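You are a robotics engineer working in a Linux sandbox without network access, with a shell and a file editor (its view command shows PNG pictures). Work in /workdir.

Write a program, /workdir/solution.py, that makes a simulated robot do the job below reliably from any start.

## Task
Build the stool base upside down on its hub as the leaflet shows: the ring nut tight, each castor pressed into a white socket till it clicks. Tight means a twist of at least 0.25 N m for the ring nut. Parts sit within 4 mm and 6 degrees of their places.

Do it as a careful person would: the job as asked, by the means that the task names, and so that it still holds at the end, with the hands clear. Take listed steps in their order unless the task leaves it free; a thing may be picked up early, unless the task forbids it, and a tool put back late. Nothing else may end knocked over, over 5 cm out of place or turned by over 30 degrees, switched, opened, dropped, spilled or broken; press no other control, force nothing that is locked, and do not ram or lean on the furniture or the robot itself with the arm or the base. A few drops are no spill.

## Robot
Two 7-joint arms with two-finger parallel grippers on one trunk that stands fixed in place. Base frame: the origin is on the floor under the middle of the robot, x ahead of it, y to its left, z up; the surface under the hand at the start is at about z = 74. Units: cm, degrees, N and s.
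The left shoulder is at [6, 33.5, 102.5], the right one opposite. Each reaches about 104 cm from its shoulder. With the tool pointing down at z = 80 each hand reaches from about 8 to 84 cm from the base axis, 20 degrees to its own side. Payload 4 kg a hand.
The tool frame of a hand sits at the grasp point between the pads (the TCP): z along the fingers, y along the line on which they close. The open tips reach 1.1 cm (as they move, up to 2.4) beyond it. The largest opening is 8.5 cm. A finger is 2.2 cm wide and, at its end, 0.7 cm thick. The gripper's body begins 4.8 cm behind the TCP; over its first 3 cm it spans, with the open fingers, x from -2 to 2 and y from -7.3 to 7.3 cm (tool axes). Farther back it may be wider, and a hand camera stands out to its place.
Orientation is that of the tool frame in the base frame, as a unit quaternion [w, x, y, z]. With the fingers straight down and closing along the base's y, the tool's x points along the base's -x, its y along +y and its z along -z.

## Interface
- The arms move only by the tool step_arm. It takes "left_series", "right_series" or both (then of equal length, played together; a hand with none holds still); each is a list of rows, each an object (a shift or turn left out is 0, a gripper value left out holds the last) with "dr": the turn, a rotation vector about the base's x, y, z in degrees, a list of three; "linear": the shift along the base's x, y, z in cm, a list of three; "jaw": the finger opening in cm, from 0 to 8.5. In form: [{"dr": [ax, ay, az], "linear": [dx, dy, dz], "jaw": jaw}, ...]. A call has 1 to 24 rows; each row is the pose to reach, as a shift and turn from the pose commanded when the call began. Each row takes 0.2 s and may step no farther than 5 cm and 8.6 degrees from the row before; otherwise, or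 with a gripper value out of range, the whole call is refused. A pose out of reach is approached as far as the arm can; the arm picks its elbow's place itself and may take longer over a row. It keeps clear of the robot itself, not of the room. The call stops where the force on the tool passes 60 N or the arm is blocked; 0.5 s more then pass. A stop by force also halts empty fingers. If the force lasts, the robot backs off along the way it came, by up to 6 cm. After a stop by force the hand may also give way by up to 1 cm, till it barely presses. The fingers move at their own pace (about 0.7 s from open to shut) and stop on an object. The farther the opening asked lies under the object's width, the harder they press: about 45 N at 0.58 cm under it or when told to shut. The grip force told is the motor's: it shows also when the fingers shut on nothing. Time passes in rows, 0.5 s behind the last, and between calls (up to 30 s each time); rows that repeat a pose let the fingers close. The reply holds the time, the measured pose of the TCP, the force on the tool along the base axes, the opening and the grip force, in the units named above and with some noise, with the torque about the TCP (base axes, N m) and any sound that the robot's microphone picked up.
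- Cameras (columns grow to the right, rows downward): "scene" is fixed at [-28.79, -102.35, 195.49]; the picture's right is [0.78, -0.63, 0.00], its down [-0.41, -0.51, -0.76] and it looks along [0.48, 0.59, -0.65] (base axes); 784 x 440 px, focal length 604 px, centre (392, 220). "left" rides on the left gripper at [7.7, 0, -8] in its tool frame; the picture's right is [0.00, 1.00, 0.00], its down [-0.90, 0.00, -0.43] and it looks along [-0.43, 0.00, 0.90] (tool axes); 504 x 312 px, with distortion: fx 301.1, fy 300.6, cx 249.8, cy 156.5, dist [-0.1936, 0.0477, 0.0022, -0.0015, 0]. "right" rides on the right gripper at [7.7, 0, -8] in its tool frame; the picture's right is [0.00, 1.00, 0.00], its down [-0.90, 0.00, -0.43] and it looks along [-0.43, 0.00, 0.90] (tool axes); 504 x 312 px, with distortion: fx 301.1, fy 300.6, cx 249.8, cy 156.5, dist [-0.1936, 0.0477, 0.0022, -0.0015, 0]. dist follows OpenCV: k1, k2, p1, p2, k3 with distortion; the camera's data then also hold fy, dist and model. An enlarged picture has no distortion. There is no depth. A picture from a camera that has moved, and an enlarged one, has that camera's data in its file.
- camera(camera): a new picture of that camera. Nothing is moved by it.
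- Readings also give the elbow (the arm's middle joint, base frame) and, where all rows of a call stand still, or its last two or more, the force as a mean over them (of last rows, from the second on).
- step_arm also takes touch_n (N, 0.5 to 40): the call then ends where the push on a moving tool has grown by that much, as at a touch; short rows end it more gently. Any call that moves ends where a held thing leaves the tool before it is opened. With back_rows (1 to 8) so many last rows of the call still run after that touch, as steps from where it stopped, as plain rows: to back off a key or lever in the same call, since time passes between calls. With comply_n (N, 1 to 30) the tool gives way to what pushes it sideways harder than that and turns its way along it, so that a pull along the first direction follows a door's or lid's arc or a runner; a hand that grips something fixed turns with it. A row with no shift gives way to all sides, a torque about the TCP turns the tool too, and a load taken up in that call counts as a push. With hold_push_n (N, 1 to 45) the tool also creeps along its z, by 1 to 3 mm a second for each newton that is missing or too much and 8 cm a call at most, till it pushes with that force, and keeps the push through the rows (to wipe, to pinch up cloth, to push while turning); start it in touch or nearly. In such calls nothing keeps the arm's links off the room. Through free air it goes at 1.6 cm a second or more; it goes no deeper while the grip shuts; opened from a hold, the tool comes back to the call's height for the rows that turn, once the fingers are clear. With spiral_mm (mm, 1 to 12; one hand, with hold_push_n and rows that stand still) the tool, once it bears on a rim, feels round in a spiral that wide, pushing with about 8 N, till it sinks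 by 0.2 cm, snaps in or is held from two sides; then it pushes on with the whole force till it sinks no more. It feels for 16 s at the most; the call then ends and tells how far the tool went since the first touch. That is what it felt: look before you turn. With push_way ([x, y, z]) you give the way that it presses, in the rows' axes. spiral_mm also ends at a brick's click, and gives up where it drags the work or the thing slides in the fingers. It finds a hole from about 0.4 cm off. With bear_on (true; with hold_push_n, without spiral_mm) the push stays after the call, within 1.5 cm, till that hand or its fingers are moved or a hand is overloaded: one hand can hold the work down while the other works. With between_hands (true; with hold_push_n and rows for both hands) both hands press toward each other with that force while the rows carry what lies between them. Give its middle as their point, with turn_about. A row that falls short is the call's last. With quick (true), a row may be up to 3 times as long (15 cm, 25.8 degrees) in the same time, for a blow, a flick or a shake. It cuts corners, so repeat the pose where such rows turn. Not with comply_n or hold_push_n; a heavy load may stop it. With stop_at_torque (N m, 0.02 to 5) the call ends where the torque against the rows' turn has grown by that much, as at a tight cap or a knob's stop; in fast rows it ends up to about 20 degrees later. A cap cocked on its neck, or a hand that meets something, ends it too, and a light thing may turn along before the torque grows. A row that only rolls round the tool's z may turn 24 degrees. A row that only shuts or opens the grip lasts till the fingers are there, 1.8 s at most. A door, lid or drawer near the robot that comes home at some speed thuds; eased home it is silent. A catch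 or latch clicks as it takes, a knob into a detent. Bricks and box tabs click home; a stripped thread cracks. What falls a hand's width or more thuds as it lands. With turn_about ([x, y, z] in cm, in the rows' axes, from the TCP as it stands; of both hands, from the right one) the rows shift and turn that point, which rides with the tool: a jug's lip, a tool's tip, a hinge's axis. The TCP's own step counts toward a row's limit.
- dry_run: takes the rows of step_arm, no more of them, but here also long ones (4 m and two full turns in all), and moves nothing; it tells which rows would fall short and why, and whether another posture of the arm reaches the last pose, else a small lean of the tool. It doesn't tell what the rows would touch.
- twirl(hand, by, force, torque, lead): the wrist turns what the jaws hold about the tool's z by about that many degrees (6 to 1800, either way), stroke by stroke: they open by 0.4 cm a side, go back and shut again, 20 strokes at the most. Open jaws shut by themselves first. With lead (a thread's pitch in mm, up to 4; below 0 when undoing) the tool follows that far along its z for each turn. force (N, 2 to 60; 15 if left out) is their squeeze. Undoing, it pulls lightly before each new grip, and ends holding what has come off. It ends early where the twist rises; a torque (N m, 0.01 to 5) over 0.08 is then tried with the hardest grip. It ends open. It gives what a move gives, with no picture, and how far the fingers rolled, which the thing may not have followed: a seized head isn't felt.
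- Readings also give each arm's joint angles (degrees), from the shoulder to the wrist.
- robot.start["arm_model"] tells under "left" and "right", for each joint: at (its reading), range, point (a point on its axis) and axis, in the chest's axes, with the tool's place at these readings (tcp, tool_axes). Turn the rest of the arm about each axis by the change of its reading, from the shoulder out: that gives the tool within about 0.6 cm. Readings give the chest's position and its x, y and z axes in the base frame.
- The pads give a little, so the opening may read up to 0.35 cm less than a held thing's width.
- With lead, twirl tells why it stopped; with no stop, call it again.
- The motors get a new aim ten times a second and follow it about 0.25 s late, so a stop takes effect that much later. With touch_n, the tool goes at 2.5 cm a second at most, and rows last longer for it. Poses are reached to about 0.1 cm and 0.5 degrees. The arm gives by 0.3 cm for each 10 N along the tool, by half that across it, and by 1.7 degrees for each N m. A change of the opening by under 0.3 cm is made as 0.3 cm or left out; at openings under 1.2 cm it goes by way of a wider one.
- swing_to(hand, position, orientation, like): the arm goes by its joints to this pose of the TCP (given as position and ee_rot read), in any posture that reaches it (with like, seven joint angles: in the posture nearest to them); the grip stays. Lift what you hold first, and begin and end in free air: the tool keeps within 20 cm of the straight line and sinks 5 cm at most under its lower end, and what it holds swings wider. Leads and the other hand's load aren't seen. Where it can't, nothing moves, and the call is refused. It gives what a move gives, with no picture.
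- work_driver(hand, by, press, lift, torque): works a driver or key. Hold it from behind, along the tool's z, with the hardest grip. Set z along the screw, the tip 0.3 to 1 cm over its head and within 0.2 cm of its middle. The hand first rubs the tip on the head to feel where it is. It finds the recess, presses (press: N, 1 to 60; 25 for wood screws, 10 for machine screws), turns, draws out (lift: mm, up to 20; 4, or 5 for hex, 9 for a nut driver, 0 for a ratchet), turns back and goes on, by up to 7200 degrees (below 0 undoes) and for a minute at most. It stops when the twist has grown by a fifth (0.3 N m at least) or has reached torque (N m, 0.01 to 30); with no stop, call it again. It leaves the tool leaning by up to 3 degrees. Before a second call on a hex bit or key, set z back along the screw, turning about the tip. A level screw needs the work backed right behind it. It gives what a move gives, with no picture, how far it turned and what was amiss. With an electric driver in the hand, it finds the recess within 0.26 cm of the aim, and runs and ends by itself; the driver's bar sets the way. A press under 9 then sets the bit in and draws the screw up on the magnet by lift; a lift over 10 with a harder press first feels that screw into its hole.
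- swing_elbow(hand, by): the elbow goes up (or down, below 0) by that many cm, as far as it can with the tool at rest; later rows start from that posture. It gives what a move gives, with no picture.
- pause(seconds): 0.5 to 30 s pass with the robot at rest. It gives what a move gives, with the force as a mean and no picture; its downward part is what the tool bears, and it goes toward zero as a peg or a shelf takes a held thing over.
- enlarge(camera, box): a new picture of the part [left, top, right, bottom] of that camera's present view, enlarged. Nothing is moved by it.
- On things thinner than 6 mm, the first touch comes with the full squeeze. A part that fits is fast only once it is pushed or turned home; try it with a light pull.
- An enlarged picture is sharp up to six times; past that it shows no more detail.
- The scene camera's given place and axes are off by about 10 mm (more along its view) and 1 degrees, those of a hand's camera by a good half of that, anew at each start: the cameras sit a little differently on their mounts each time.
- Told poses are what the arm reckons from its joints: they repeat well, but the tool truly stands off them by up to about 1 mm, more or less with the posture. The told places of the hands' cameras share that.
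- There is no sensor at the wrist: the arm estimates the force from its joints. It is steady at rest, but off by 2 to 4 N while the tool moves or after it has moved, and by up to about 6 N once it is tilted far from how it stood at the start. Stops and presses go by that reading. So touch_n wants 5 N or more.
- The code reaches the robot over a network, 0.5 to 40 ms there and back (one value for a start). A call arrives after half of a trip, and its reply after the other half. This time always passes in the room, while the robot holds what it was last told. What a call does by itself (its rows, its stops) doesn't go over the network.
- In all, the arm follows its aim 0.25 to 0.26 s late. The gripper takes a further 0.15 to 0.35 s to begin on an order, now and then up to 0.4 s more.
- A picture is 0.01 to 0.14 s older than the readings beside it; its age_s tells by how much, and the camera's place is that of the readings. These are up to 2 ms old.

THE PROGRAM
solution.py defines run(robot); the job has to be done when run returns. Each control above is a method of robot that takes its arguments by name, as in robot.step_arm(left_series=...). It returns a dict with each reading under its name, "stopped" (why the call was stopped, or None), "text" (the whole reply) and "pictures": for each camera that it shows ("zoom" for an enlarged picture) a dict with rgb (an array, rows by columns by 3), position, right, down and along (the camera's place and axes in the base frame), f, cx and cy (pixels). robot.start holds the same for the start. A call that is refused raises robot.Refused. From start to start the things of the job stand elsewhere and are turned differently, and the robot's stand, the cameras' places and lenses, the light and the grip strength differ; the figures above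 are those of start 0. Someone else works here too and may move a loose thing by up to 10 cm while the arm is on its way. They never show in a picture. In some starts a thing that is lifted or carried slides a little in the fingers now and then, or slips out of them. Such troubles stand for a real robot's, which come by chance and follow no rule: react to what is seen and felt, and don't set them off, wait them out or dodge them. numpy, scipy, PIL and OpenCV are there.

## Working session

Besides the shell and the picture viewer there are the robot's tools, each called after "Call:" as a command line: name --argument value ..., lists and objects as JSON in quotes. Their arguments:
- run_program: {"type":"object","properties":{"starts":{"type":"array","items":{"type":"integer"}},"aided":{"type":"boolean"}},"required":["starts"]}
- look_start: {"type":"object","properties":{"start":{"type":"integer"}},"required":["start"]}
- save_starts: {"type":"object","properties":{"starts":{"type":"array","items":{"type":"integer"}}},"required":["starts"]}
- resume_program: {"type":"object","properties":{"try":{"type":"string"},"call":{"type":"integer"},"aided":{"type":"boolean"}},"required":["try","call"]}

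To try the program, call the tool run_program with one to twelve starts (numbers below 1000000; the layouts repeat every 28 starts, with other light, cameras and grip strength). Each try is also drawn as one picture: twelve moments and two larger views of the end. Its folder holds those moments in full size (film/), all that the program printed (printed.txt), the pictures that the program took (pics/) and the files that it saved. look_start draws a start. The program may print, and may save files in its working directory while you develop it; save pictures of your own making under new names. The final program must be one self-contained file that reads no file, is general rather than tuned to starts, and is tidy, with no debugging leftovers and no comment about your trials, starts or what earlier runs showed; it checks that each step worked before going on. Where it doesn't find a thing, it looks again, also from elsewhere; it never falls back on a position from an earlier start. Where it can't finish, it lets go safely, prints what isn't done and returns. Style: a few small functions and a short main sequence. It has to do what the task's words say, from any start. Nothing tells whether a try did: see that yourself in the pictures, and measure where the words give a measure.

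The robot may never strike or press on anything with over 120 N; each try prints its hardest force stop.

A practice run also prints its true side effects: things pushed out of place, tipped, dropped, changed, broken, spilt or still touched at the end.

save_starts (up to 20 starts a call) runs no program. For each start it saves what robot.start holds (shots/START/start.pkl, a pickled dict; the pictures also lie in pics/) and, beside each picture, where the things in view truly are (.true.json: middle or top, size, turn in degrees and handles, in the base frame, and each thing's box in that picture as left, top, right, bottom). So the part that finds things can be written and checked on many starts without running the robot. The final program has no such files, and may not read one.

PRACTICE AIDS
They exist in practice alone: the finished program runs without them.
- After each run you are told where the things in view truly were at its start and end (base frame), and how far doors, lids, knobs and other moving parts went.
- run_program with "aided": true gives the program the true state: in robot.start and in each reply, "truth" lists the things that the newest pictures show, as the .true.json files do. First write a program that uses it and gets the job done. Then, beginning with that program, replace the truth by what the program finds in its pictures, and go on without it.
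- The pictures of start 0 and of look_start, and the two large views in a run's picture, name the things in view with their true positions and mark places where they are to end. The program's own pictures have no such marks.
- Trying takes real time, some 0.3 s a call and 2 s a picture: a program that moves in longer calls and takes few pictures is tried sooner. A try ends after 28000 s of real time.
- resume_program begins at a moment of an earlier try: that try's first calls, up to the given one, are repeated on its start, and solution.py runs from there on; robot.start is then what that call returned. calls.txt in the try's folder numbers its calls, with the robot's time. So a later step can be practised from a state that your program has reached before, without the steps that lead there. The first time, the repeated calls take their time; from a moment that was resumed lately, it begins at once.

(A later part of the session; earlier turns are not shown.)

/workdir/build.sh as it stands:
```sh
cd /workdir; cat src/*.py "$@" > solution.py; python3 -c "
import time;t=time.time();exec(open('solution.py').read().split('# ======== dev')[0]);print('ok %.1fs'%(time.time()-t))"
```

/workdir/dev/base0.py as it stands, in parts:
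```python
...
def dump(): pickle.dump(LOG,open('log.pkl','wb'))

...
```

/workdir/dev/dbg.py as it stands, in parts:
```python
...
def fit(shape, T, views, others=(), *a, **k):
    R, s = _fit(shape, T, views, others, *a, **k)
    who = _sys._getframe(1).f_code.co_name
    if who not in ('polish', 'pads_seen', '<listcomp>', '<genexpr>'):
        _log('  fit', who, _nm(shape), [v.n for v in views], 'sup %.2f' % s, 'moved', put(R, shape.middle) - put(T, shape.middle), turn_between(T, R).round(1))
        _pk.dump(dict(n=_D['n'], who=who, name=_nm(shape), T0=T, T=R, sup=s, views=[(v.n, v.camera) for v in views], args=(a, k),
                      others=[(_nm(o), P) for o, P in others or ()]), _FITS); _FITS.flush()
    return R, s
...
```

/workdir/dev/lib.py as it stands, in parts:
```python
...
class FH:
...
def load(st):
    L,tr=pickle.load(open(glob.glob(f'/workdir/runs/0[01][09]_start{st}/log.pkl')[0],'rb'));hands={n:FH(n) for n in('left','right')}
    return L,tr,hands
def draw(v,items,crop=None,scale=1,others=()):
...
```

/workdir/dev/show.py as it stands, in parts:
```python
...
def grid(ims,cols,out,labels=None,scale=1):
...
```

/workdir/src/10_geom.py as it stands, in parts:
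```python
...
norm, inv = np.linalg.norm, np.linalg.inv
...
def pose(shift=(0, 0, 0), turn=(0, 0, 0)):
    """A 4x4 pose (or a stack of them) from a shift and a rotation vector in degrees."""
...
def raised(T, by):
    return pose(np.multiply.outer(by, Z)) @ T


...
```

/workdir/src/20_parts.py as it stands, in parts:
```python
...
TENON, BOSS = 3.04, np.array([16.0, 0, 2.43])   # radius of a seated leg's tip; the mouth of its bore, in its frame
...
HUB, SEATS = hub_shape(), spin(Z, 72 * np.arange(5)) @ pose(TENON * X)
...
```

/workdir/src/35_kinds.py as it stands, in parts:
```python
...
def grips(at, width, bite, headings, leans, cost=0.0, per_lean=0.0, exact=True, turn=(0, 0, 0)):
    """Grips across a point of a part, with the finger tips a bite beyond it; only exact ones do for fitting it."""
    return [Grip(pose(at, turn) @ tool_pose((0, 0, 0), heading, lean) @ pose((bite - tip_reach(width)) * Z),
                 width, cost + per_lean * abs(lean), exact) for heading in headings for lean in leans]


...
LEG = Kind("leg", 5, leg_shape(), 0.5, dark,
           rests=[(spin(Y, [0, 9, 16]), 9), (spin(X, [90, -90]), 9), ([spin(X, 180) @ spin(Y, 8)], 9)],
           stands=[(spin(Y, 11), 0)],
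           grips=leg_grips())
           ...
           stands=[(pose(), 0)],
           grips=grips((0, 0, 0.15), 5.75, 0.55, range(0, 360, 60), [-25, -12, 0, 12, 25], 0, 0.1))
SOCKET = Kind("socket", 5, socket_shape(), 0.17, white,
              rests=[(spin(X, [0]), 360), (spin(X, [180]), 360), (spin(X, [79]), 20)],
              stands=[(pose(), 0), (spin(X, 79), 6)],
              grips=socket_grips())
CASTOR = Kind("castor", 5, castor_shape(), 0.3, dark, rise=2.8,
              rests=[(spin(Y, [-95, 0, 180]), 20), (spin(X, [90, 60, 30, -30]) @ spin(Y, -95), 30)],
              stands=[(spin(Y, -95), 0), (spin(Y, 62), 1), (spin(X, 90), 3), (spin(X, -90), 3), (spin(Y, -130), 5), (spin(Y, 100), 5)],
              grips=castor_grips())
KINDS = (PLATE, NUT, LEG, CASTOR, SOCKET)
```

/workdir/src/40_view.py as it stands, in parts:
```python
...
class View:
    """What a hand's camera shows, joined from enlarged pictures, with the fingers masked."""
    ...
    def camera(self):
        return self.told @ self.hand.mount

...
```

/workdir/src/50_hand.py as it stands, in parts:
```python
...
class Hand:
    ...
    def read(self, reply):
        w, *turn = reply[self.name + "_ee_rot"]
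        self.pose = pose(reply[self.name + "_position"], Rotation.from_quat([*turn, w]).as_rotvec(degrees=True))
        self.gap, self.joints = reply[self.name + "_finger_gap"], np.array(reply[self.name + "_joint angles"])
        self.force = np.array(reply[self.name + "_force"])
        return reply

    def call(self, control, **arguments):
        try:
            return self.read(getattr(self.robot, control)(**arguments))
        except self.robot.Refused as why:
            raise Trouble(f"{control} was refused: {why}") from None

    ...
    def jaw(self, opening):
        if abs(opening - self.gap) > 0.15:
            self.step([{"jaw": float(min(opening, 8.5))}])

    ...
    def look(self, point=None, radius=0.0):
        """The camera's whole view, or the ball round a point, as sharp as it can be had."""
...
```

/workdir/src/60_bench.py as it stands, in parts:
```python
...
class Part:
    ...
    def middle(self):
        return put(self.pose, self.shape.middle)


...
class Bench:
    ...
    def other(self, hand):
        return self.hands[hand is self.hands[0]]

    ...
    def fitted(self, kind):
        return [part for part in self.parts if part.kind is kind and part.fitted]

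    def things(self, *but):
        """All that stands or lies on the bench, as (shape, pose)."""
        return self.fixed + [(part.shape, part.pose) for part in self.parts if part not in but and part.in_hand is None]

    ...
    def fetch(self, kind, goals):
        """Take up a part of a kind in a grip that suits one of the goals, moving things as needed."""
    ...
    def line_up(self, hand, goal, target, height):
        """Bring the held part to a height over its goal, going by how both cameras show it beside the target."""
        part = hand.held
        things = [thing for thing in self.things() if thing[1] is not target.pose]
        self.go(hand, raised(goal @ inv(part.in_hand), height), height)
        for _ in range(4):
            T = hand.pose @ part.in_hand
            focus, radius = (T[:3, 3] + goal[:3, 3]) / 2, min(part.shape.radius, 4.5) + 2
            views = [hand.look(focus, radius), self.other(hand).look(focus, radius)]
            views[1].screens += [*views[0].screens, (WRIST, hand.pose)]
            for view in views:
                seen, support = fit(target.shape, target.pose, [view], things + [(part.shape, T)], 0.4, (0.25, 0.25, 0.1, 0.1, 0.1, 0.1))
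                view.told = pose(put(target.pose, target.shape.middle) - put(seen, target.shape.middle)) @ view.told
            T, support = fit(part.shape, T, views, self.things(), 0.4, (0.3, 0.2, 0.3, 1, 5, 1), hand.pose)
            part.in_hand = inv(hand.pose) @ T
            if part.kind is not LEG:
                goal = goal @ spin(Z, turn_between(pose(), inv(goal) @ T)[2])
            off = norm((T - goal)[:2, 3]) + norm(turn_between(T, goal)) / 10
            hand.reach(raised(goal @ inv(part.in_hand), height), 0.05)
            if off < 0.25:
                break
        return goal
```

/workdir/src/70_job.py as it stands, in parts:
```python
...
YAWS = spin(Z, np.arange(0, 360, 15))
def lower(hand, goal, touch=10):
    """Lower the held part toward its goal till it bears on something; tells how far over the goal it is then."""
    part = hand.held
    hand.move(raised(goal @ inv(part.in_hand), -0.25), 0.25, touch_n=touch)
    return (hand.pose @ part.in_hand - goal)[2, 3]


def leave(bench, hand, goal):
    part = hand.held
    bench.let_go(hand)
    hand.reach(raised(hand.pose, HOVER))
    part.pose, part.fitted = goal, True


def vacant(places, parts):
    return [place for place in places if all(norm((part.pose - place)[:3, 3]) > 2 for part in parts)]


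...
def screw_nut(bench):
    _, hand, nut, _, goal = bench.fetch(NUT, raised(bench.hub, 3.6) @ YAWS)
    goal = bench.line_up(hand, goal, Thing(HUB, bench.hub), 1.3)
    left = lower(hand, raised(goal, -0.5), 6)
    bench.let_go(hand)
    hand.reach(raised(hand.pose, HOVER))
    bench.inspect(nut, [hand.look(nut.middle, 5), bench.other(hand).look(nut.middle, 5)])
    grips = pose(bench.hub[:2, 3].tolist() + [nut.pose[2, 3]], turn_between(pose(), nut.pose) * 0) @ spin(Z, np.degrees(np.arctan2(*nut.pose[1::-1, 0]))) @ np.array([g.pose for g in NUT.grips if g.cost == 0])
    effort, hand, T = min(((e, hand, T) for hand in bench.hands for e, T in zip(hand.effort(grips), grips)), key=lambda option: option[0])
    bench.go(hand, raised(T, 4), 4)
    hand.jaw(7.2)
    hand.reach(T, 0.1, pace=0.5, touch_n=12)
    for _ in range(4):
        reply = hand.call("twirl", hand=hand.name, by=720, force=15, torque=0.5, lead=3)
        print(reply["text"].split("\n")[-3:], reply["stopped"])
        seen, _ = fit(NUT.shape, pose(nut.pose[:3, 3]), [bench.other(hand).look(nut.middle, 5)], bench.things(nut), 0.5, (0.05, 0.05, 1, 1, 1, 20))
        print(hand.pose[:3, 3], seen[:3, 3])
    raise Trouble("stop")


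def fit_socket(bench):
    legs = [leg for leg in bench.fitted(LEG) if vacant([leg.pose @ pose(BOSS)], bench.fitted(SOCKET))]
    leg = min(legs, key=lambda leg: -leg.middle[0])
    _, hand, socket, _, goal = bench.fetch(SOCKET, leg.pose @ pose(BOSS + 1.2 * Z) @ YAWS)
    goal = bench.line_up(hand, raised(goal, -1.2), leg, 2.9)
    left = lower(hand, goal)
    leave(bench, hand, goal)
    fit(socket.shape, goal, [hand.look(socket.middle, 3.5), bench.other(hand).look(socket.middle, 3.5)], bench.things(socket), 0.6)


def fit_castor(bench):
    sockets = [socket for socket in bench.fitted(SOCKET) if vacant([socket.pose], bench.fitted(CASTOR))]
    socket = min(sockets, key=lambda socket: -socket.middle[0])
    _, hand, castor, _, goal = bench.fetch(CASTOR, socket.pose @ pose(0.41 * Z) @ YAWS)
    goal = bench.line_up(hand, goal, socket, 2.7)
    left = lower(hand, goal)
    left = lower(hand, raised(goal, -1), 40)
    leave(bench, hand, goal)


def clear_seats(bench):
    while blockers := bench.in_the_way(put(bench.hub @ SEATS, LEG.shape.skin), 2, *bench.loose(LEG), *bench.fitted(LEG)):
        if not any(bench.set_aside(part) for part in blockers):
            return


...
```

```bash
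cd /workdir && cut -c1-260 runs/014_start2/log.txt; ls runs/014_start2; cat dev/show.py; cat dev/lib.py
```

```text
[309 0s 459] FETCH plate
[309 0s 461] plan plate [ 50.22 -19.01  75.47] 24 1.4s ('3.7', 'right', array([67.46,  2.15, 79.  ]), 'lean 15 15')
[310 474s 463] l step_ 4 {'linear': [-3.75, 1.94, 13.27], 'dr': [0.0, 0.0, 0.0]}  -> [66.61 -4.61 98.93] g 4.16 F [-0.5  0.3 -1.3]  
[311 478s 466] l swing 0   -> [ 55.54  36.99 108.73] g 4.16 F [ 0.2  0.6 -0.2]  
[312 479s 467] l step_ 1 {'jaw': 8.5}  -> [ 55.54  36.98 108.73] g 8.51 F [ 0.4  0.4 -0.4]  
[313 490s 476] r swing 0   -> [ 50.42 -19.36  99.  ] g 8.51 F [ 0.9 -0.4 -0.3]  
[314 492s 477] r step_ 5 {'linear': [-0.0, -0.04, -15.04], 'dr': [0.08, -0.31, 0.2]}  -> [ 50.44 -19.43  83.97] g 8.51 F [0.2 0.4 1.1]  
[319 493s 480]   fit inspect plate [319] sup 0.88 moved [ 0.03  0.07 -0.  ] [0.1 0.  0. ]
[320 494s 481] r step_ 1 {'jaw': 6.96}  -> [ 50.4  -19.46  83.97] g 7.04 F [2.  0.9 0.4]  
[321 495s 482] r step_ 1 {'linear': [0.04, 0.12, -3.02], 'dr': [-0.28, 0.33, -0.15]}  -> [ 50.43 -19.28  80.95] g 7.04 F [ 0.9 -0.2 -0.3]  
[322 497s 483] r step_ 7 {'linear': [0.01, -0.06, -3.5], 'dr': [0.35, 0.09, -0.32]} {'touch_n': 12} -> [ 50.43 -19.39  77.43] g 7.04 F [1.3 0.3 0. ]  
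[323 499s 486] r step_ 1 {'jaw': 0.0}  -> [ 50.47 -19.41  77.47] g 5.6 F [ 1.9  0.7 -0.6]  
[324 501s 489] r step_ 7 {'linear': [-0.03, 0.07, 6.48], 'dr': [-0.18, -0.05, 0.37]}  -> [ 50.44 -19.28  83.9 ] g 5.6 F [ 1.1  1.4 -2.8]  
[325 503s 491] r step_ 5 {'linear': [0.0, 0.0, 15.1], 'dr': [0.0, 0.0, 0.0]}  -> [ 50.44 -19.27  99.09] g 5.6 F [ 1.7  1.3 -1.5]  
[326 511s 502] r swing 0   -> [67.04  2.17 98.97] g 5.6 F [-1.3 -0.5 -1.2]  
[327 513s 505] r step_ 4 {'linear': [-0.02, -0.02, -13.43], 'dr': [0.06, 0.17, 0.01]}  -> [66.98  2.15 85.53] g 5.6 F [-0.4 -0.5 -1.2]  
[334 515s 511]   fit line_up hub [332] sup 0.80 moved [-0.    0.    0.04] [ 0. -0. -0.]
[334 515s 511]   fit line_up hub [334] sup 0.93 moved [-0.02  0.03  0.08] [-0.  0. -0.]
[334 515s 511]   fit line_up plate [332, 334] sup 0.82 moved [-0.05  0.08 -0.  ] [0.5 0.6 0. ]
[335 516s 512] r step_ 1 {'linear': [0.06, -0.06, 0.01], 'dr': [-0.54, -0.75, -0.0]}  -> [67.06  2.03 85.58] g 5.6 F [ 0.8 -0.2 -0.6]  
[335 516s 512] lined up plate [67.46  2.15 79.  ] r[  -0.    -0.  -119.5]
[336 520s 519] r step_ 18 {'linear': [-0.02, 0.07, -4.28], 'dr': [0.05, 0.17, -0.15]} {'touch_n': 10} -> [67.07  2.15 81.5 ] g 5.6 F [-0.3 -0.9  2.8]  
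[337 521s 521] r step_ 1 {'jaw': 6.9}  -> [67.07  2.16 81.29] g 6.91 F [ 0.7 -0.7  2.9]  
[338 522s 522] r step_ 2 {'linear': [0.0, 0.0, 6.5], 'dr': [0.0, 0.0, 0.0]}  -> [67.01  2.08 87.77] g 6.91 F [-0.4 -0.7  0.5]  
[338 522s 522] FETCH ring nut
[338 522s 523] plan ring nut [ 81.84 -21.26  75.88] 24 0.3s ('4.1', 'right', array([67.46,  2.15, 82.6 ]), 'lean 12 12')
[339 524s 524] r step_ 4 {'linear': [0.0, 0.0, 11.23], 'dr': [0.0, 0.0, 0.0]}  -> [66.99  2.12 98.97] g 6.91 F [0.7 0.6 0.6]  
[340 527s 527] r swing 0   -> [ 76.56 -22.09  98.99] g 6.91 F [-0.4 -1.1  0.9]  
[341 528s 528] r step_ 5 {'linear': [5.01, 0.77, -15.11], 'dr': [0.04, -0.2, 0.19]}  -> [ 81.58 -21.32  83.87] g 6.91 F [-1.5 -0.7 -0.4]  
[342 530s 529] r step_ 1 {'jaw': 8.5}  -> [ 81.57 -21.33  83.84] g 8.51 F [-1.6 -1.   0.1]  
[347 530s 533]   fit inspect ring nut [347] sup 0.98 moved [-0.01 -0.08 -0.05] [ 0.6 -0.6  0.5]
[348 532s 534] r step_ 1 {'jaw': 7.05}  -> [ 81.58 -21.33  83.85] g 7.04 F [-1.5 -0.9  0.1]  
[349 533s 535] r step_ 1 {'linear': [-0.04, -0.09, -3.02], 'dr': [0.68, -0.61, 0.19]}  -> [ 81.69 -21.33  81.15] g 7.04 F [-0.5 -0.1  3.5]  
[350 533s 535] r step_ 1 {'linear': [-0.15, -0.09, -0.32], 'dr': [-0.27, 0.29, 0.22]}  -> [ 81.43 -21.48  80.56] g 7.04 F [-1.1 -0.3  0.5]  
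[351 534s 536] r step_ 1 {'linear': [0.11, 0.06, 0.27], 'dr': [0.29, -0.07, -0.21]}  -> [ 81.51 -21.41  80.81] g 7.04 F [ 0.8 -0.2  1.6]  
[352 536s 538] r step_ 7 {'linear': [0.03, -0.01, -3.48], 'dr': [-0.11, -0.03, 0.23]} {'touch_n': 12} -> [ 81.57 -21.41  77.39] g 7.04 F [ 0.3 -0.3  0.7]  
[353 538s 540] r step_ 1 {'jaw': 0.0}  -> [ 81.57 -21.42  77.41] g 6.21 F [ 0.3 -0.3  0.8]  
[354 539s 542] r step_ 1 {'jaw': 7.05}  -> [ 81.57 -21.42  77.4 ] g 7.07 F [ 0.4 -0.3  0.7]  
calls.txt
film
film.png
fits.pkl
log.txt
pics
printed.txt
solution.py
state0309.pkl
state0335.pkl
state0337.pkl
state0338.pkl
state0354.pkl
view0319.pkl
view0332.pkl
view0334.pkl
view0347.pkl
import pickle,sys,numpy as np
from PIL import Image,ImageDraw
def grid(ims,cols,out,labels=None,scale=1):
    ims=[Image.fromarray(i) for i in ims]
    if scale!=1: ims=[i.resize((int(i.width*scale),int(i.height*scale)),Image.LANCZOS) for i in ims]
    w=max(i.width for i in ims);h=max(i.height for i in ims)
    M=Image.new('RGB',(w*cols,h*((len(ims)+cols-1)//cols)));d=ImageDraw.Draw(M)
    for k,i in enumerate(ims):
        M.paste(i,(k%cols*w,k//cols*h))
        if labels: d.text((k%cols*w+3,k//cols*h+3),str(labels[k]),fill=(255,0,255))
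    M.save(out)
if __name__=='__main__':
    L=pickle.load(open(sys.argv[1]+'/log.pkl','rb'))
    sel=[(i,l) for i,l in enumerate(L) if l['tag'] in sys.argv[3:] or str(i) in sys.argv[3:]]
    grid([l['pic']['rgb'] for i,l in sel],3,sys.argv[2],[f"{i} {l['tag']}" for i,l in sel])
import sys,pickle,time,glob,os
os.environ['OMP_NUM_THREADS']=os.environ['OPENBLAS_NUM_THREADS']='1'
for f in sorted(glob.glob('/workdir/src/*.py')): exec(compile(open(f).read(),f,'exec'))
from show import grid
cv2.setNumThreads(1)
np.set_printoptions(precision=2,suppress=True,linewidth=170)
class FH:
    def __init__(s,n): s.name=n;s.mount=np.eye(4);s.white=np.ones(3,np.float32)*255*200;s.gap=8.5
def mkview(l,hands):
    h=hands[l['hand']];p=l['pics'][0];C=pose(p['position'],Rotation.from_matrix(np.transpose([p[k] for k in('right','down','along')])).as_rotvec(degrees=True));h.pose=l['T'] if 'exact' in l else C@inv(LENS);h.gap=l['gap']
    v=View(h,[{**p,'rgb':cv2.imdecode(p['rgb'],1)} for p in l['pics']]);v.tag=l['tag'];return v
def load(st):
    L,tr=pickle.load(open(glob.glob(f'/workdir/runs/0[01][09]_start{st}/log.pkl')[0],'rb'));hands={n:FH(n) for n in('left','right')}
    return L,tr,hands
def draw(v,items,crop=None,scale=1,others=()):
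    im=np.clip(v.image**2/255,0,255).astype(np.uint8)
    if scale!=1: im=cv2.resize(im,None,fx=scale,fy=scale,interpolation=cv2.INTER_CUBIC)
    for sh,T,*c in items:
        e=visible_edges(sh,T,v,others)
        for q in v.pixels(put(inv(v.camera)@T,e[:,:3])): cv2.circle(im,tuple(np.round(((q+.5)*scale-.5)*16).astype(int)),11,c[0] if c else (0,255,0),-1,cv2.LINE_AA,4)
    if crop is not None:
        p,r=crop;c=put(inv(v.camera),p);q=(v.pixels(c)+.5)*scale;R=int(r*v.f/c[2]*scale);im=cv2.getRectSubPix(im,(2*R,2*R),tuple(map(float,q)))
    return im
def box_places(lo,hi,step): return np.stack(np.meshgrid(*[np.arange(a,b+1e-6,step) for a,b in zip(lo,hi)]),-1).reshape(-1,3)
NAMES={'stool leg':'leg','white socket':'socket','clamp plate':'plate','stool castor':'castor'}
def world(st):
    cal=pickle.load(open('/workdir/dev/cal.pkl','rb'));L,tr,hands=load(st)
    for n in hands: hands[n].mount=cal[st][1][n]
    return cal[st][0],[mkview(l,hands) for l in L if l['tag']=='survey'],tr,hands,L
```

View /workdir/runs/014_start2/film.png

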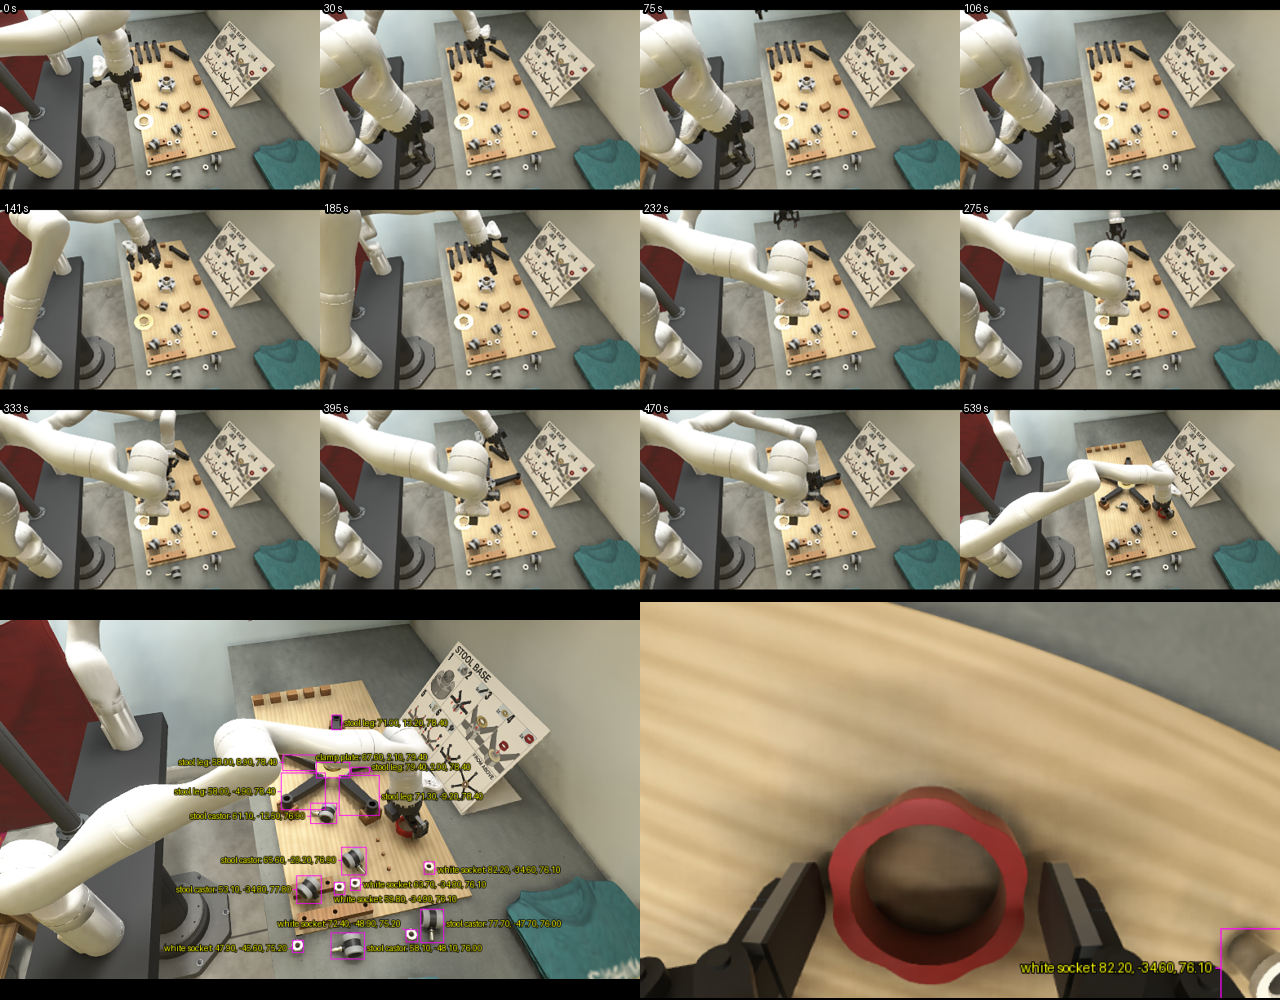

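```bash
cd /workdir && python3 - <<'E'
p='src/35_kinds.py'; s=open(p).read()
s=s.replace("grips((0, 0, 0.15), 5.75, 0.55, range(0, 360, 60), [-25, -12, 0, 12, 25], 0, 0.1)","grips((0, 0, 0.15), 6.25, 0.55, range(0, 360, 30), [-25, -12, 0, 12, 25], 0, 0.1)")
open(p,'w').write(s)
p='src/70_job.py'; s=open(p).read()
s=s.replace("hand.jaw(7.2)","hand.jaw(7.6)")
s=s.replace("""    for _ in range(4):
        reply = hand.call("twirl", hand=hand.name, by=720, force=15, torque=0.5, lead=3)
        print(reply["text"].split("\\n")[-3:], reply["stopped"])""","""    for _ in range(5):
        reply = hand.call("twirl", hand=hand.name, by=360, force=15, torque=0.5, lead=3)
        print(reply["text"] if _ == 0 else reply["text"].split("\\n")[-3:], reply["stopped"])""")
open(p,'w').write(s)
E
echo "014_start2 338" > dev/resume.txt; bash build.sh dev/dbg.py; tail -3 runs/014_start2/calls.txt | cut -c1-200
```

```text
ok 4.8s
352 536.0 s step_arm
353 537.6 s step_arm
354 538.7 s step_arm
```

Call:
resume_program --try "014_start2" --call 338 --aided true

```text
start 2: the program ran to its end; ended at 714 s after 59 calls; force stops 0; side effects: none; picture: runs/015_start2/film.png
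truly, at the start (base frame, cm): stool leg middle [50.6, 30.2, 76.8], turned 86.0 degrees; white socket middle [59.8, -34.9, 76.1], turned -95.0 degrees; stool leg middle [56.3, 34.8, 77.8], turned 90.0 degrees; white socket middle [63.7, -34.8, 76.1], turned -73.0 degrees; stool leg middle [62.4, 34.8, 77.8], turned 90.0 degrees; white socket middle [82.2, -34.6, 76.1], turned 33.0 degrees; stool leg middle [68.5, 34.8, 77.8], turned 90.0 degrees; white socket middle [47.9, -45.6, 75.2], turned -170.0 degrees; stool leg middle [83.0, 29.7, 76.8], turned 120.0 degrees; white socket middle [72.4, -48.9, 75.2], turned 168.0 degrees; clamp plate middle [50.3, -19.0, 75.4], turned -83.0 degrees; stool castor middle [61.1, -12.5, 76.9], turned -32.0 degrees; stool castor middle [53.1, -34.8, 77.8], turned 126.0 degrees; stool castor middle [58.1, -48.1, 76.0], turned -3.0 degrees; stool castor middle [65.6, -29.2, 76.9], turned 108.0 degrees; stool castor middle [77.7, -47.7, 76.0], turned 71.0 degrees
truly, at the end (base frame, cm): stool leg middle [79.3, 1.8, 78.4], turned -1.0 degrees; white socket middle [59.8, -34.9, 76.1], turned -95.0 degrees; stool leg middle [71.4, 13.2, 78.4], turned 71.0 degrees; white socket middle [63.7, -34.8, 76.1], turned -73.0 degrees; stool leg middle [58.1, 9.1, 78.4], turned 143.0 degrees; white socket middle [82.2, -34.6, 76.1], turned 33.0 degrees; stool leg middle [57.8, -4.7, 78.4], turned -145.0 degrees; white socket middle [47.9, -45.6, 75.2], turned -170.0 degrees; stool leg middle [71.0, -9.3, 78.4], turned -73.0 degrees; white socket middle [72.4, -48.9, 75.2], turned 168.0 degrees; clamp plate middle [67.5, 2.1, 79.4], turned 159.0 degrees; stool castor middle [61.1, -12.5, 76.9], turned -32.0 degrees; stool castor middle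 [53.1, -34.8, 77.8], turned 126.0 degrees; stool castor middle [58.1, -48.1, 76.0], turned -3.0 degrees; stool castor middle [65.6, -29.2, 76.9], turned 108.0 degrees; stool castor middle [77.7, -47.7, 76.0], turned 71.0 degrees
[365 549s 99] lower ring nut r -0.24 [0.4 0.5 0. ]
time_s: 610.4
left_position: [67.53, 2.12, 83.07]
left_ee_rot: [0.0, -0.255, 0.967, 0.003]
left_force: [0.3, 2.2, -0.6]
left_mean force: [0.31, 2.21, -0.5]
left_moment: [-0.36, 0.09, 0.05]
left_finger_gap: 7.68
left_gripper_force: 0.0
left_joint angles: [22.7, 66.0, -15.0, 35.9, 14.2, 79.4, 118.7]
left_elbow: [41.61, 18.7, 119.8]
right_position: [55.56, -32.61, 108.74]
right_ee_rot: [0.213, -0.568, 0.78, 0.154]
right_force: [0.8, 0.5, -1.6]
right_mean force: [1.05, 0.42, -1.59]
right_moment: [0.05, 0.2, 0.18]
right_finger_gap: 8.51
right_gripper_force: 0.1
right_joint angles: [-17.1, 22.5, 1.7, 78.4, -31.6, 81.0, -83.6]
right_elbow: [21.29, -38.2, 141.3]
chest position: [0.01, 0.01, 102.48]
chest axes: [[1.0, 0.0, 0.0], [0.0, 1.0, 0.0], [0.0, 0.0, 1.0]]
fingers rolled: 360.0
strokes: 3 None
[67.53  2.12 83.07] [67.45  2.14 81.63]
['chest axes: [[1.0, 0.0, 0.0], [0.0, 1.0, 0.0], [0.0, 0.0, 1.0]]', 'fingers rolled: 360.0', 'strokes: 3'] None
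[67.56  2.1  82.91] [67.43  2.14 81.69]
['chest axes: [[1.0, 0.0, 0.0], [0.0, 1.0, 0.0], [0.0, 0.0, 1.0]]', 'fingers rolled: 360.0', 'strokes: 3'] None
[67.58  2.15 82.7 ] [67.46  2.13 81.62]
['fingers rolled: 2.0', 'strokes: 2', 'stopped: the twist at the wrist rose to the torque asked for'] the twist at the wrist rose to the torque asked for
[67.61  2.18 82.74] [67.41  2.15 81.63]
['fingers rolled: 11.0', 'strokes: 2', 'stopped: the twist at the wrist rose to the torque asked for'] the twist at the wrist rose to the torque asked for
[67.7   2.16 82.89] [67.44  2.14 81.59]
run:1370 run:1296 screw_nut:1260 Trouble('stop')
[397 714s 528] end [1, 0, 5, 0, 0]
```

```bash
cd /workdir && cut -c1-280 runs/015_start2/log.txt | tail -42; cat > dev/vw.py <<'E'
"""usage: vw.py run out n1 n2 ... : draws views with the fits made in them"""
from lib import *
SH={k.name:k.shape for k in KINDS};SH['hub']=HUB
def folder(r): return glob.glob('/workdir/runs/%s*'%r)[0] if not os.path.isdir(r) else r
def getview(r,n):
    d=pickle.load(open(folder(r)+'/view%04d.pkl'%n,'rb'));h=FH(d['hand']);h.pose,h.gap,h.mount=d['pose'],d['gap'],d['mount']
    v=View(h,[{**t,'rgb':cv2.imdecode(t['rgb'],1)} for t in d['tiles']]);v.n=n;return v
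def getfits(r):
    f=open(folder(r)+'/fits.pkl','rb');out=[]
    while True:
        try: out.append(pickle.load(f))
        except Exception: return out
if __name__=='__main__':
    r=sys.argv[1];F=getfits(r);ims=[];labs=[]
    for a in sys.argv[3:]:
        n=int(a.rstrip('r'));v=getview(r,n);items=[]
        if not a.endswith('r'):
            last={}
            for f in F:
                for m,cam in f['views']:
                    if m==n and f['name'] in SH and (f['name'] not in last or f['who']!='inspect' or f['sup']>last[f['name']][0]['sup']): last[f['name']]=(f,cam)
            for f,cam in last.values(): items.append((SH[f['name']],v.camera@inv(cam)@f['T'],(0,255,0) if f['name']!='hub' else (0,128,255)))
        im=draw(v,items);s=640/im.shape[1];ims.append(cv2.resize(im,None,fx=s,fy=s,interpolation=cv2.INTER_AREA));labs.append(a)
    grid(ims,2 if len(ims)<5 else 3,sys.argv[2],labs,1 if len(ims)<5 else .8)
E
ls runs/015_start2 | grep view
```

```text
[338 0s 59] plan ring nut [ 81.84 -21.26  75.88] 24 0.3s ('4.0', 'right', array([67.46,  2.15, 82.6 ]), 'lean 12 12')
[339 524s 60] r step_ 4 {'linear': [0.0, 0.0, 11.24], 'dr': [0.0, 0.0, 0.0]}  -> [66.99  2.12 98.96] g 6.91 F [0.7 0.6 0.6]  
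[340 527s 63] r swing 0   -> [ 76.58 -22.05  98.97] g 6.91 F [ 0.5 -0.7  0.9]  
[341 528s 65] r step_ 5 {'linear': [5.01, 0.73, -15.2], 'dr': [-0.11, 0.12, 0.06]}  -> [ 81.6  -21.31  83.76] g 6.91 F [-1.2 -1.5  0. ]  
[342 530s 66] r step_ 1 {'jaw': 8.5}  -> [ 81.59 -21.32  83.74] g 8.51 F [-0.7 -0.5  0.5]  
[347 530s 68]   fit inspect ring nut [347] sup 0.98 moved [-0.   -0.08 -0.04] [ 0.6 -0.7  0.4]
[348 532s 69] r step_ 1 {'jaw': 7.55}  -> [ 81.59 -21.32  83.74] g 7.52 F [-0.8 -0.5  0.5]  
[349 533s 70] r step_ 1 {'linear': [-0.02, -0.09, -3.02], 'dr': [0.51, -0.54, 0.5]}  -> [ 81.64 -21.28  81.  ] g 7.52 F [0.1 0.7 2.5]  
[350 533s 71] r step_ 1 {'linear': [-0.07, -0.13, -0.28], 'dr': [0.25, 0.01, 0.02]}  -> [ 81.52 -21.5   80.54] g 7.52 F [-0.5 -0.3  1.4]  
[351 535s 73] r step_ 7 {'linear': [0.05, 0.09, -3.32], 'dr': [-0.1, -0.04, 0.09]} {'touch_n': 12} -> [ 81.58 -21.44  77.2 ] g 7.52 F [0.9 0.  1.9]  
[352 537s 75] r step_ 1 {'jaw': 0.0}  -> [ 81.57 -21.45  77.22] g 6.21 F [ 0.9 -0.5  1. ]  
[353 539s 79] r step_ 7 {'linear': [0.0, 0.04, 6.5], 'dr': [-0.16, -0.04, -0.39]}  -> [ 81.57 -21.46  83.74] g 6.21 F [-0.4  0.   0.6]  
[354 540s 81] r step_ 5 {'linear': [-4.56, -0.64, 15.26], 'dr': [0.0, 0.0, 0.0]}  -> [ 76.91 -22.05  98.93] g 6.21 F [ 0.  -0.1 -0.2]  
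[355 542s 84] r swing 0   -> [67.13  2.05 98.91] g 6.21 F [-0.3  0.3  0.2]  
[356 544s 86] r step_ 4 {'linear': [0.1, -0.03, -13.63], 'dr': [0.01, -0.22, -0.07]}  -> [67.29  1.98 85.38] g 6.21 F [-0.5 -0.1  0.7]  
[363 546s 93]   fit line_up hub [361] sup 0.86 moved [-0.04 -0.01  0.01] [-0. -0. -0.]
[363 546s 93]   fit line_up hub [363] sup 0.73 moved [-0.01  0.04  0.05] [-0.  0.  0.]
[363 546s 93]   fit line_up ring nut [361, 363] sup 0.90 moved [-0.01  0.15  0.01] [-0.3 -0.2 -0.1]
[364 547s 94] r step_ 1 {'linear': [-0.05, -0.12, -0.11], 'dr': [0.4, 0.35, 0.0]}  -> [67.29  1.92 85.24] g 6.21 F [0.9 0.1 1.3]  
[364 547s 94] lined up ring nut [67.46  2.15 82.6 ] r[ 0.   0.  30.3]
[365 549s 99] r step_ 9 {'linear': [-0.02, -0.05, -2.04], 'dr': [-0.21, -0.07, 0.06]} {'touch_n': 6} -> [67.26  1.83 83.21] g 6.21 F [0.4 0.5 0. ]  
[366 550s 102] r step_ 1 {'jaw': 7.51}  -> [67.26  1.83 83.21] g 7.55 F [0.5 0.2 0.3]  
[367 551s 103] r step_ 2 {'linear': [0.0, 0.0, 6.5], 'dr': [0.0, 0.0, 0.0]}  -> [67.2   1.78 89.78] g 7.55 F [ 0.9  0.7 -0.3]  
[374 554s 107]   fit inspect ring nut [372, 374] sup 0.90 moved [ 0.01  0.02 -0.13] [-0.  -0.3 -0.2]
[375 555s 108] r step_ 3 {'linear': [0.0, 0.0, 9.27], 'dr': [0.0, 0.0, 0.0]}  -> [67.25  1.78 99.  ] g 7.55 F [ 0.6 -1.9  0.2]  
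[376 560s 113] r swing 0   -> [ 55.56 -32.61 108.74] g 7.55 F [ 0.5  0.6 -2.4]  
[377 561s 114] r step_ 1 {'jaw': 8.5}  -> [ 55.56 -32.61 108.75] g 8.51 F [ 0.4  0.6 -2.4]  
[378 572s 123] l swing 0   -> [64.06  3.88 98.95] g 8.51 F [-0.6 -0.4 -0.6]  
[379 573s 125] l step_ 4 {'linear': [3.4, -1.73, -11.8], 'dr': [0.25, -0.05, 0.11]}  -> [67.43  2.16 87.25] g 8.51 F [1.1 1.  0.1]  
[380 574s 126] l step_ 1 {'jaw': 7.6}  -> [67.41  2.17 87.15] g 7.65 F [ 0.9  1.  -1.1]  
[381 577s 129] l step_ 9 {'linear': [0.05, -0.02, -4.0], 'dr': [-0.14, 0.08, 0.11]} {'touch_n': 12} -> [67.57  2.13 83.27] g 7.65 F [ 0.3  0.3 -1.2]  
[382 578s 129] l step_ 1 {'linear': [-0.11, 0.02, -0.12], 'dr': [-0.14, 0.08, -0.36]} {'touch_n': 12} -> [67.45  2.16 83.14] g 7.65 F [ 1.   0.3 -0.4]  
[383 610s 224] l twirl 0  {'by': 360, 'force': 15, 'torque': 0.5, 'lead': 3} -> [67.53  2.12 83.07] g 7.68 F [ 0.3  2.2 -0.6]  fingers rolled: 360.0 strokes: 3
[385 611s 225]   fit screw_nut ring nut [385] sup 0.28 moved [-0.01  0.   -0.11] [-0.5  0.   4.2]
[386 644s 321] l twirl 0  {'by': 360, 'force': 15, 'torque': 0.5, 'lead': 3} -> [67.56  2.1  82.91] g 7.68 F [ 0.4  0.9 -0.3]  fingers rolled: 360.0 strokes: 3
[388 645s 323]   fit screw_nut ring nut [388] sup 0.31 moved [-0.03  0.01 -0.04] [0.2 0.1 6. ]
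[389 677s 434] l twirl 0  {'by': 360, 'force': 15, 'torque': 0.5, 'lead': 3} -> [67.58  2.15 82.7 ] g 7.68 F [ 0.2 -0.8 -0.2]  fingers rolled: 360.0 strokes: 3
[391 678s 435]   fit screw_nut ring nut [391] sup 0.26 moved [ 0.01 -0.   -0.11] [-0.6 -0.1  2.9]
[392 691s 474] l twirl 0  {'by': 360, 'force': 15, 'torque': 0.5, 'lead': 3} -> [67.61  2.18 82.74] g 7.65 F [1.1 1.3 0.6] the twist at the wrist rose to the torque asked for fingers rolled: 2.0 strokes: 2 stopped: the twist at the wrist rose to the torque asked for
[394 692s 475]   fit screw_nut ring nut [394] sup 0.23 moved [-0.04  0.01 -0.1 ] [ 0.1 -0.2 -4.7]
[395 713s 526] l twirl 0  {'by': 360, 'force': 15, 'torque': 0.5, 'lead': 3} -> [67.7   2.16 82.89] g 7.6 F [-0.5  1.9 -0.1] the twist at the wrist rose to the torque asked for fingers rolled: 11.0 strokes: 2 stopped: the twist at the wrist rose to the torque asked for
[397 714s 528]   fit screw_nut ring nut [397] sup 0.27 moved [-0.01  0.   -0.15] [ 0.4 -0.5 -1.5]
view0347.pkl
view0361.pkl
view0363.pkl
view0372.pkl
view0374.pkl
view0385.pkl
view0388.pkl
view0391.pkl
view0394.pkl
view0397.pkl
```

```bash
cd /workdir/dev && python3 vw.py 015 /workdir/v/a.png 361 363 372 374 385r 388r 391r 394r 397r
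```

```text
(no output)
```

View /workdir/v/a.png

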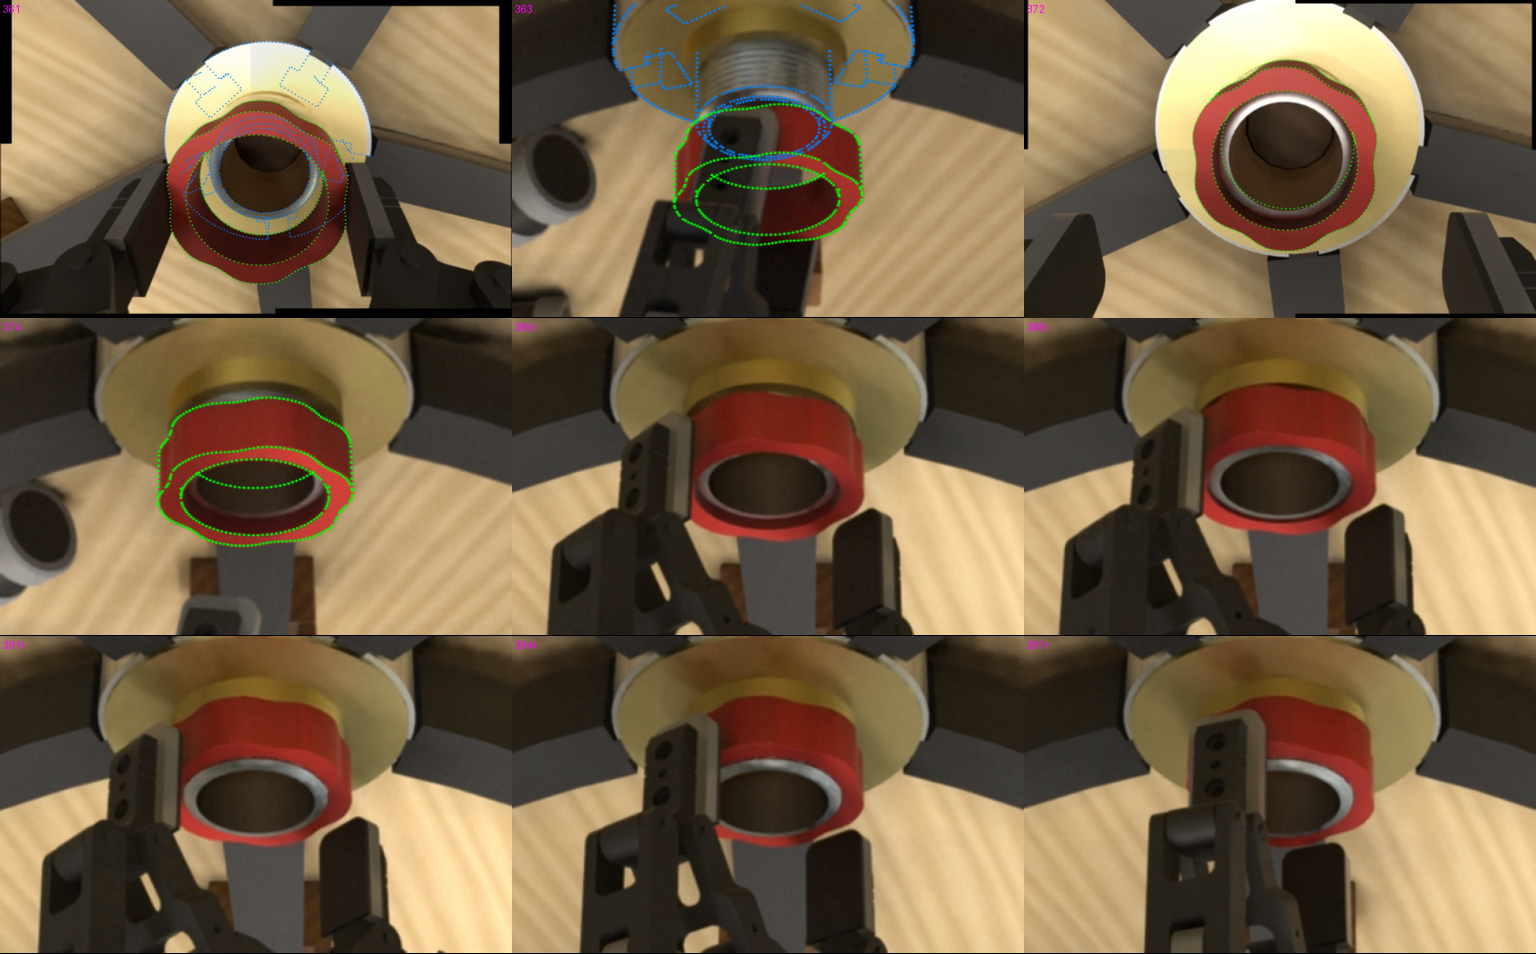

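```bash
cd /workdir
python3 - <<'E'
import pickle,numpy as np
S=pickle.load(open('/workdir/runs/015_start2/state0397.pkl','rb'))
for p in S['parts']:
    if p['kind']=='ring nut': p['fitted']=True;p['pose'][2,3]=81.02
pickle.dump(S,open('/workdir/runs/015_start2/state0397.pkl','wb'))
p='src/60_bench.py'; s=open(p).read()
s=s.replace("""            for view in views:
                seen, support = fit(target.shape""","""            if target.shape is not HUB:
                seen, support = fit(target.shape, target.pose, views, things + [(part.shape, T)], 0.6, (0.4, 0.4, 0.1, 0.1, 0.1, 0.1))
                target.pose, goal = seen, seen @ inv(target.pose) @ goal
            for view in views:
                seen, support = fit(target.shape""")
open(p,'w').write(s)
p='src/70_job.py'; s=open(p).read()
old=s[s.index("def fit_socket"):s.index("def clear_seats")]
new='''def fit_socket(bench):
    legs = [leg for leg in bench.fitted(LEG) if vacant([leg.pose @ pose(BOSS)], bench.fitted(SOCKET))]
    leg = min(legs, key=lambda leg: -leg.middle[0])
    _, hand, socket, _, goal = bench.fetch(SOCKET, leg.pose @ pose(BOSS + 1.2 * Z) @ YAWS)
    goal = bench.line_up(hand, raised(goal, -1.2), leg, 2.9)
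    left = lower(hand, raised(goal, 0.6))
    leave(bench, hand, goal)
    T, s = fit(socket.shape, raised(goal, 0.2), [hand.look(socket.middle, 3.5), bench.other(hand).look(socket.middle, 3.5)], bench.things(socket), 0.4)
    print("socket", s, (T - goal)[:3, 3])


def fit_castor(bench):
    sockets = [socket for socket in bench.fitted(SOCKET) if vacant([socket.pose], bench.fitted(CASTOR))]
    socket = min(sockets, key=lambda socket: -socket.middle[0])
    _, hand, castor, _, goal = bench.fetch(CASTOR, socket.pose @ pose(0.41 * Z) @ YAWS)
    goal = bench.line_up(hand, goal, socket, 2.7)
    left = lower(hand, goal)
    left = lower(hand, raised(goal, -1), 40)
    leave(bench, hand, goal)
    T, s = fit(castor.shape, goal, [hand.look(castor.middle, 5), bench.other(hand).look(castor.middle, 5)], bench.things(castor), 0.4)
    print("castor", s, (T - goal)[:3, 3])


'''
s=s.replace(old,new); open(p,'w').write(s)
E
echo "015_start2 397" > dev/resume.txt; bash build.sh dev/dbg.py
```

```text
ok 3.5s
```

Call:
resume_program --try "015_start2" --call 397 --aided true

```text
start 2: the program ran to its end; ended at 798 s after 60 calls; force stops 0; side effects: star socket5 is still touched; picture: runs/016_start2/film.png
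truly, at the start (base frame, cm): stool leg middle [50.6, 30.2, 76.8], turned 86.0 degrees; white socket middle [59.8, -34.9, 76.1], turned -95.0 degrees; stool leg middle [56.3, 34.8, 77.8], turned 90.0 degrees; white socket middle [63.7, -34.8, 76.1], turned -73.0 degrees; stool leg middle [62.4, 34.8, 77.8], turned 90.0 degrees; white socket middle [82.2, -34.6, 76.1], turned 33.0 degrees; stool leg middle [68.5, 34.8, 77.8], turned 90.0 degrees; white socket middle [47.9, -45.6, 75.2], turned -170.0 degrees; stool leg middle [83.0, 29.7, 76.8], turned 120.0 degrees; white socket middle [72.4, -48.9, 75.2], turned 168.0 degrees; clamp plate middle [50.3, -19.0, 75.4], turned -83.0 degrees; stool castor middle [61.1, -12.5, 76.9], turned -32.0 degrees; stool castor middle [53.1, -34.8, 77.8], turned 126.0 degrees; stool castor middle [58.1, -48.1, 76.0], turned -3.0 degrees; stool castor middle [65.6, -29.2, 76.9], turned 108.0 degrees; stool castor middle [77.7, -47.7, 76.0], turned 71.0 degrees
truly, at the end (base frame, cm): stool leg middle [79.3, 1.8, 78.4], turned -1.0 degrees; white socket middle [59.8, -34.9, 76.1], turned -95.0 degrees; stool leg middle [71.4, 13.2, 78.4], turned 71.0 degrees; white socket middle [63.7, -34.8, 76.1], turned -73.0 degrees; stool leg middle [58.1, 9.1, 78.4], turned 143.0 degrees; white socket middle [86.1, 2.3, 82.5], turned 67.0 degrees; stool leg middle [57.8, -4.7, 78.4], turned -145.0 degrees; white socket middle [47.9, -45.6, 75.2], turned -170.0 degrees; stool leg middle [71.0, -9.3, 78.4], turned -73.0 degrees; white socket middle [71.0, -48.5, 96.0], turned 150.0 degrees; clamp plate middle [67.5, 2.1, 79.4], turned 159.0 degrees; stool castor middle [61.1, -12.5, 76.9], turned -32.0 degrees; stool castor middle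 [53.1, -34.8, 77.8], turned 126.0 degrees; stool castor middle [58.1, -48.1, 76.0], turned -3.0 degrees; stool castor middle [65.6, -29.2, 76.9], turned 108.0 degrees; stool castor middle [77.7, -47.7, 76.0], turned 65.0 degrees
[432 762s 485] lower socket r 1.15 [-1.6 -2.6  1. ]
socket 0.2544642857142857 [ 0.04 -0.04  0.14]
run:1376 run:1302 fit_socket:1270 g:1344 line_up:1186 go:972 travel:895 swing:881 _dcall:1316 call:822 Trouble('swing_to was refused: it found no way there; nothing moved')
[457 798s 532] end [1, 1, 5, 0, 1]
```

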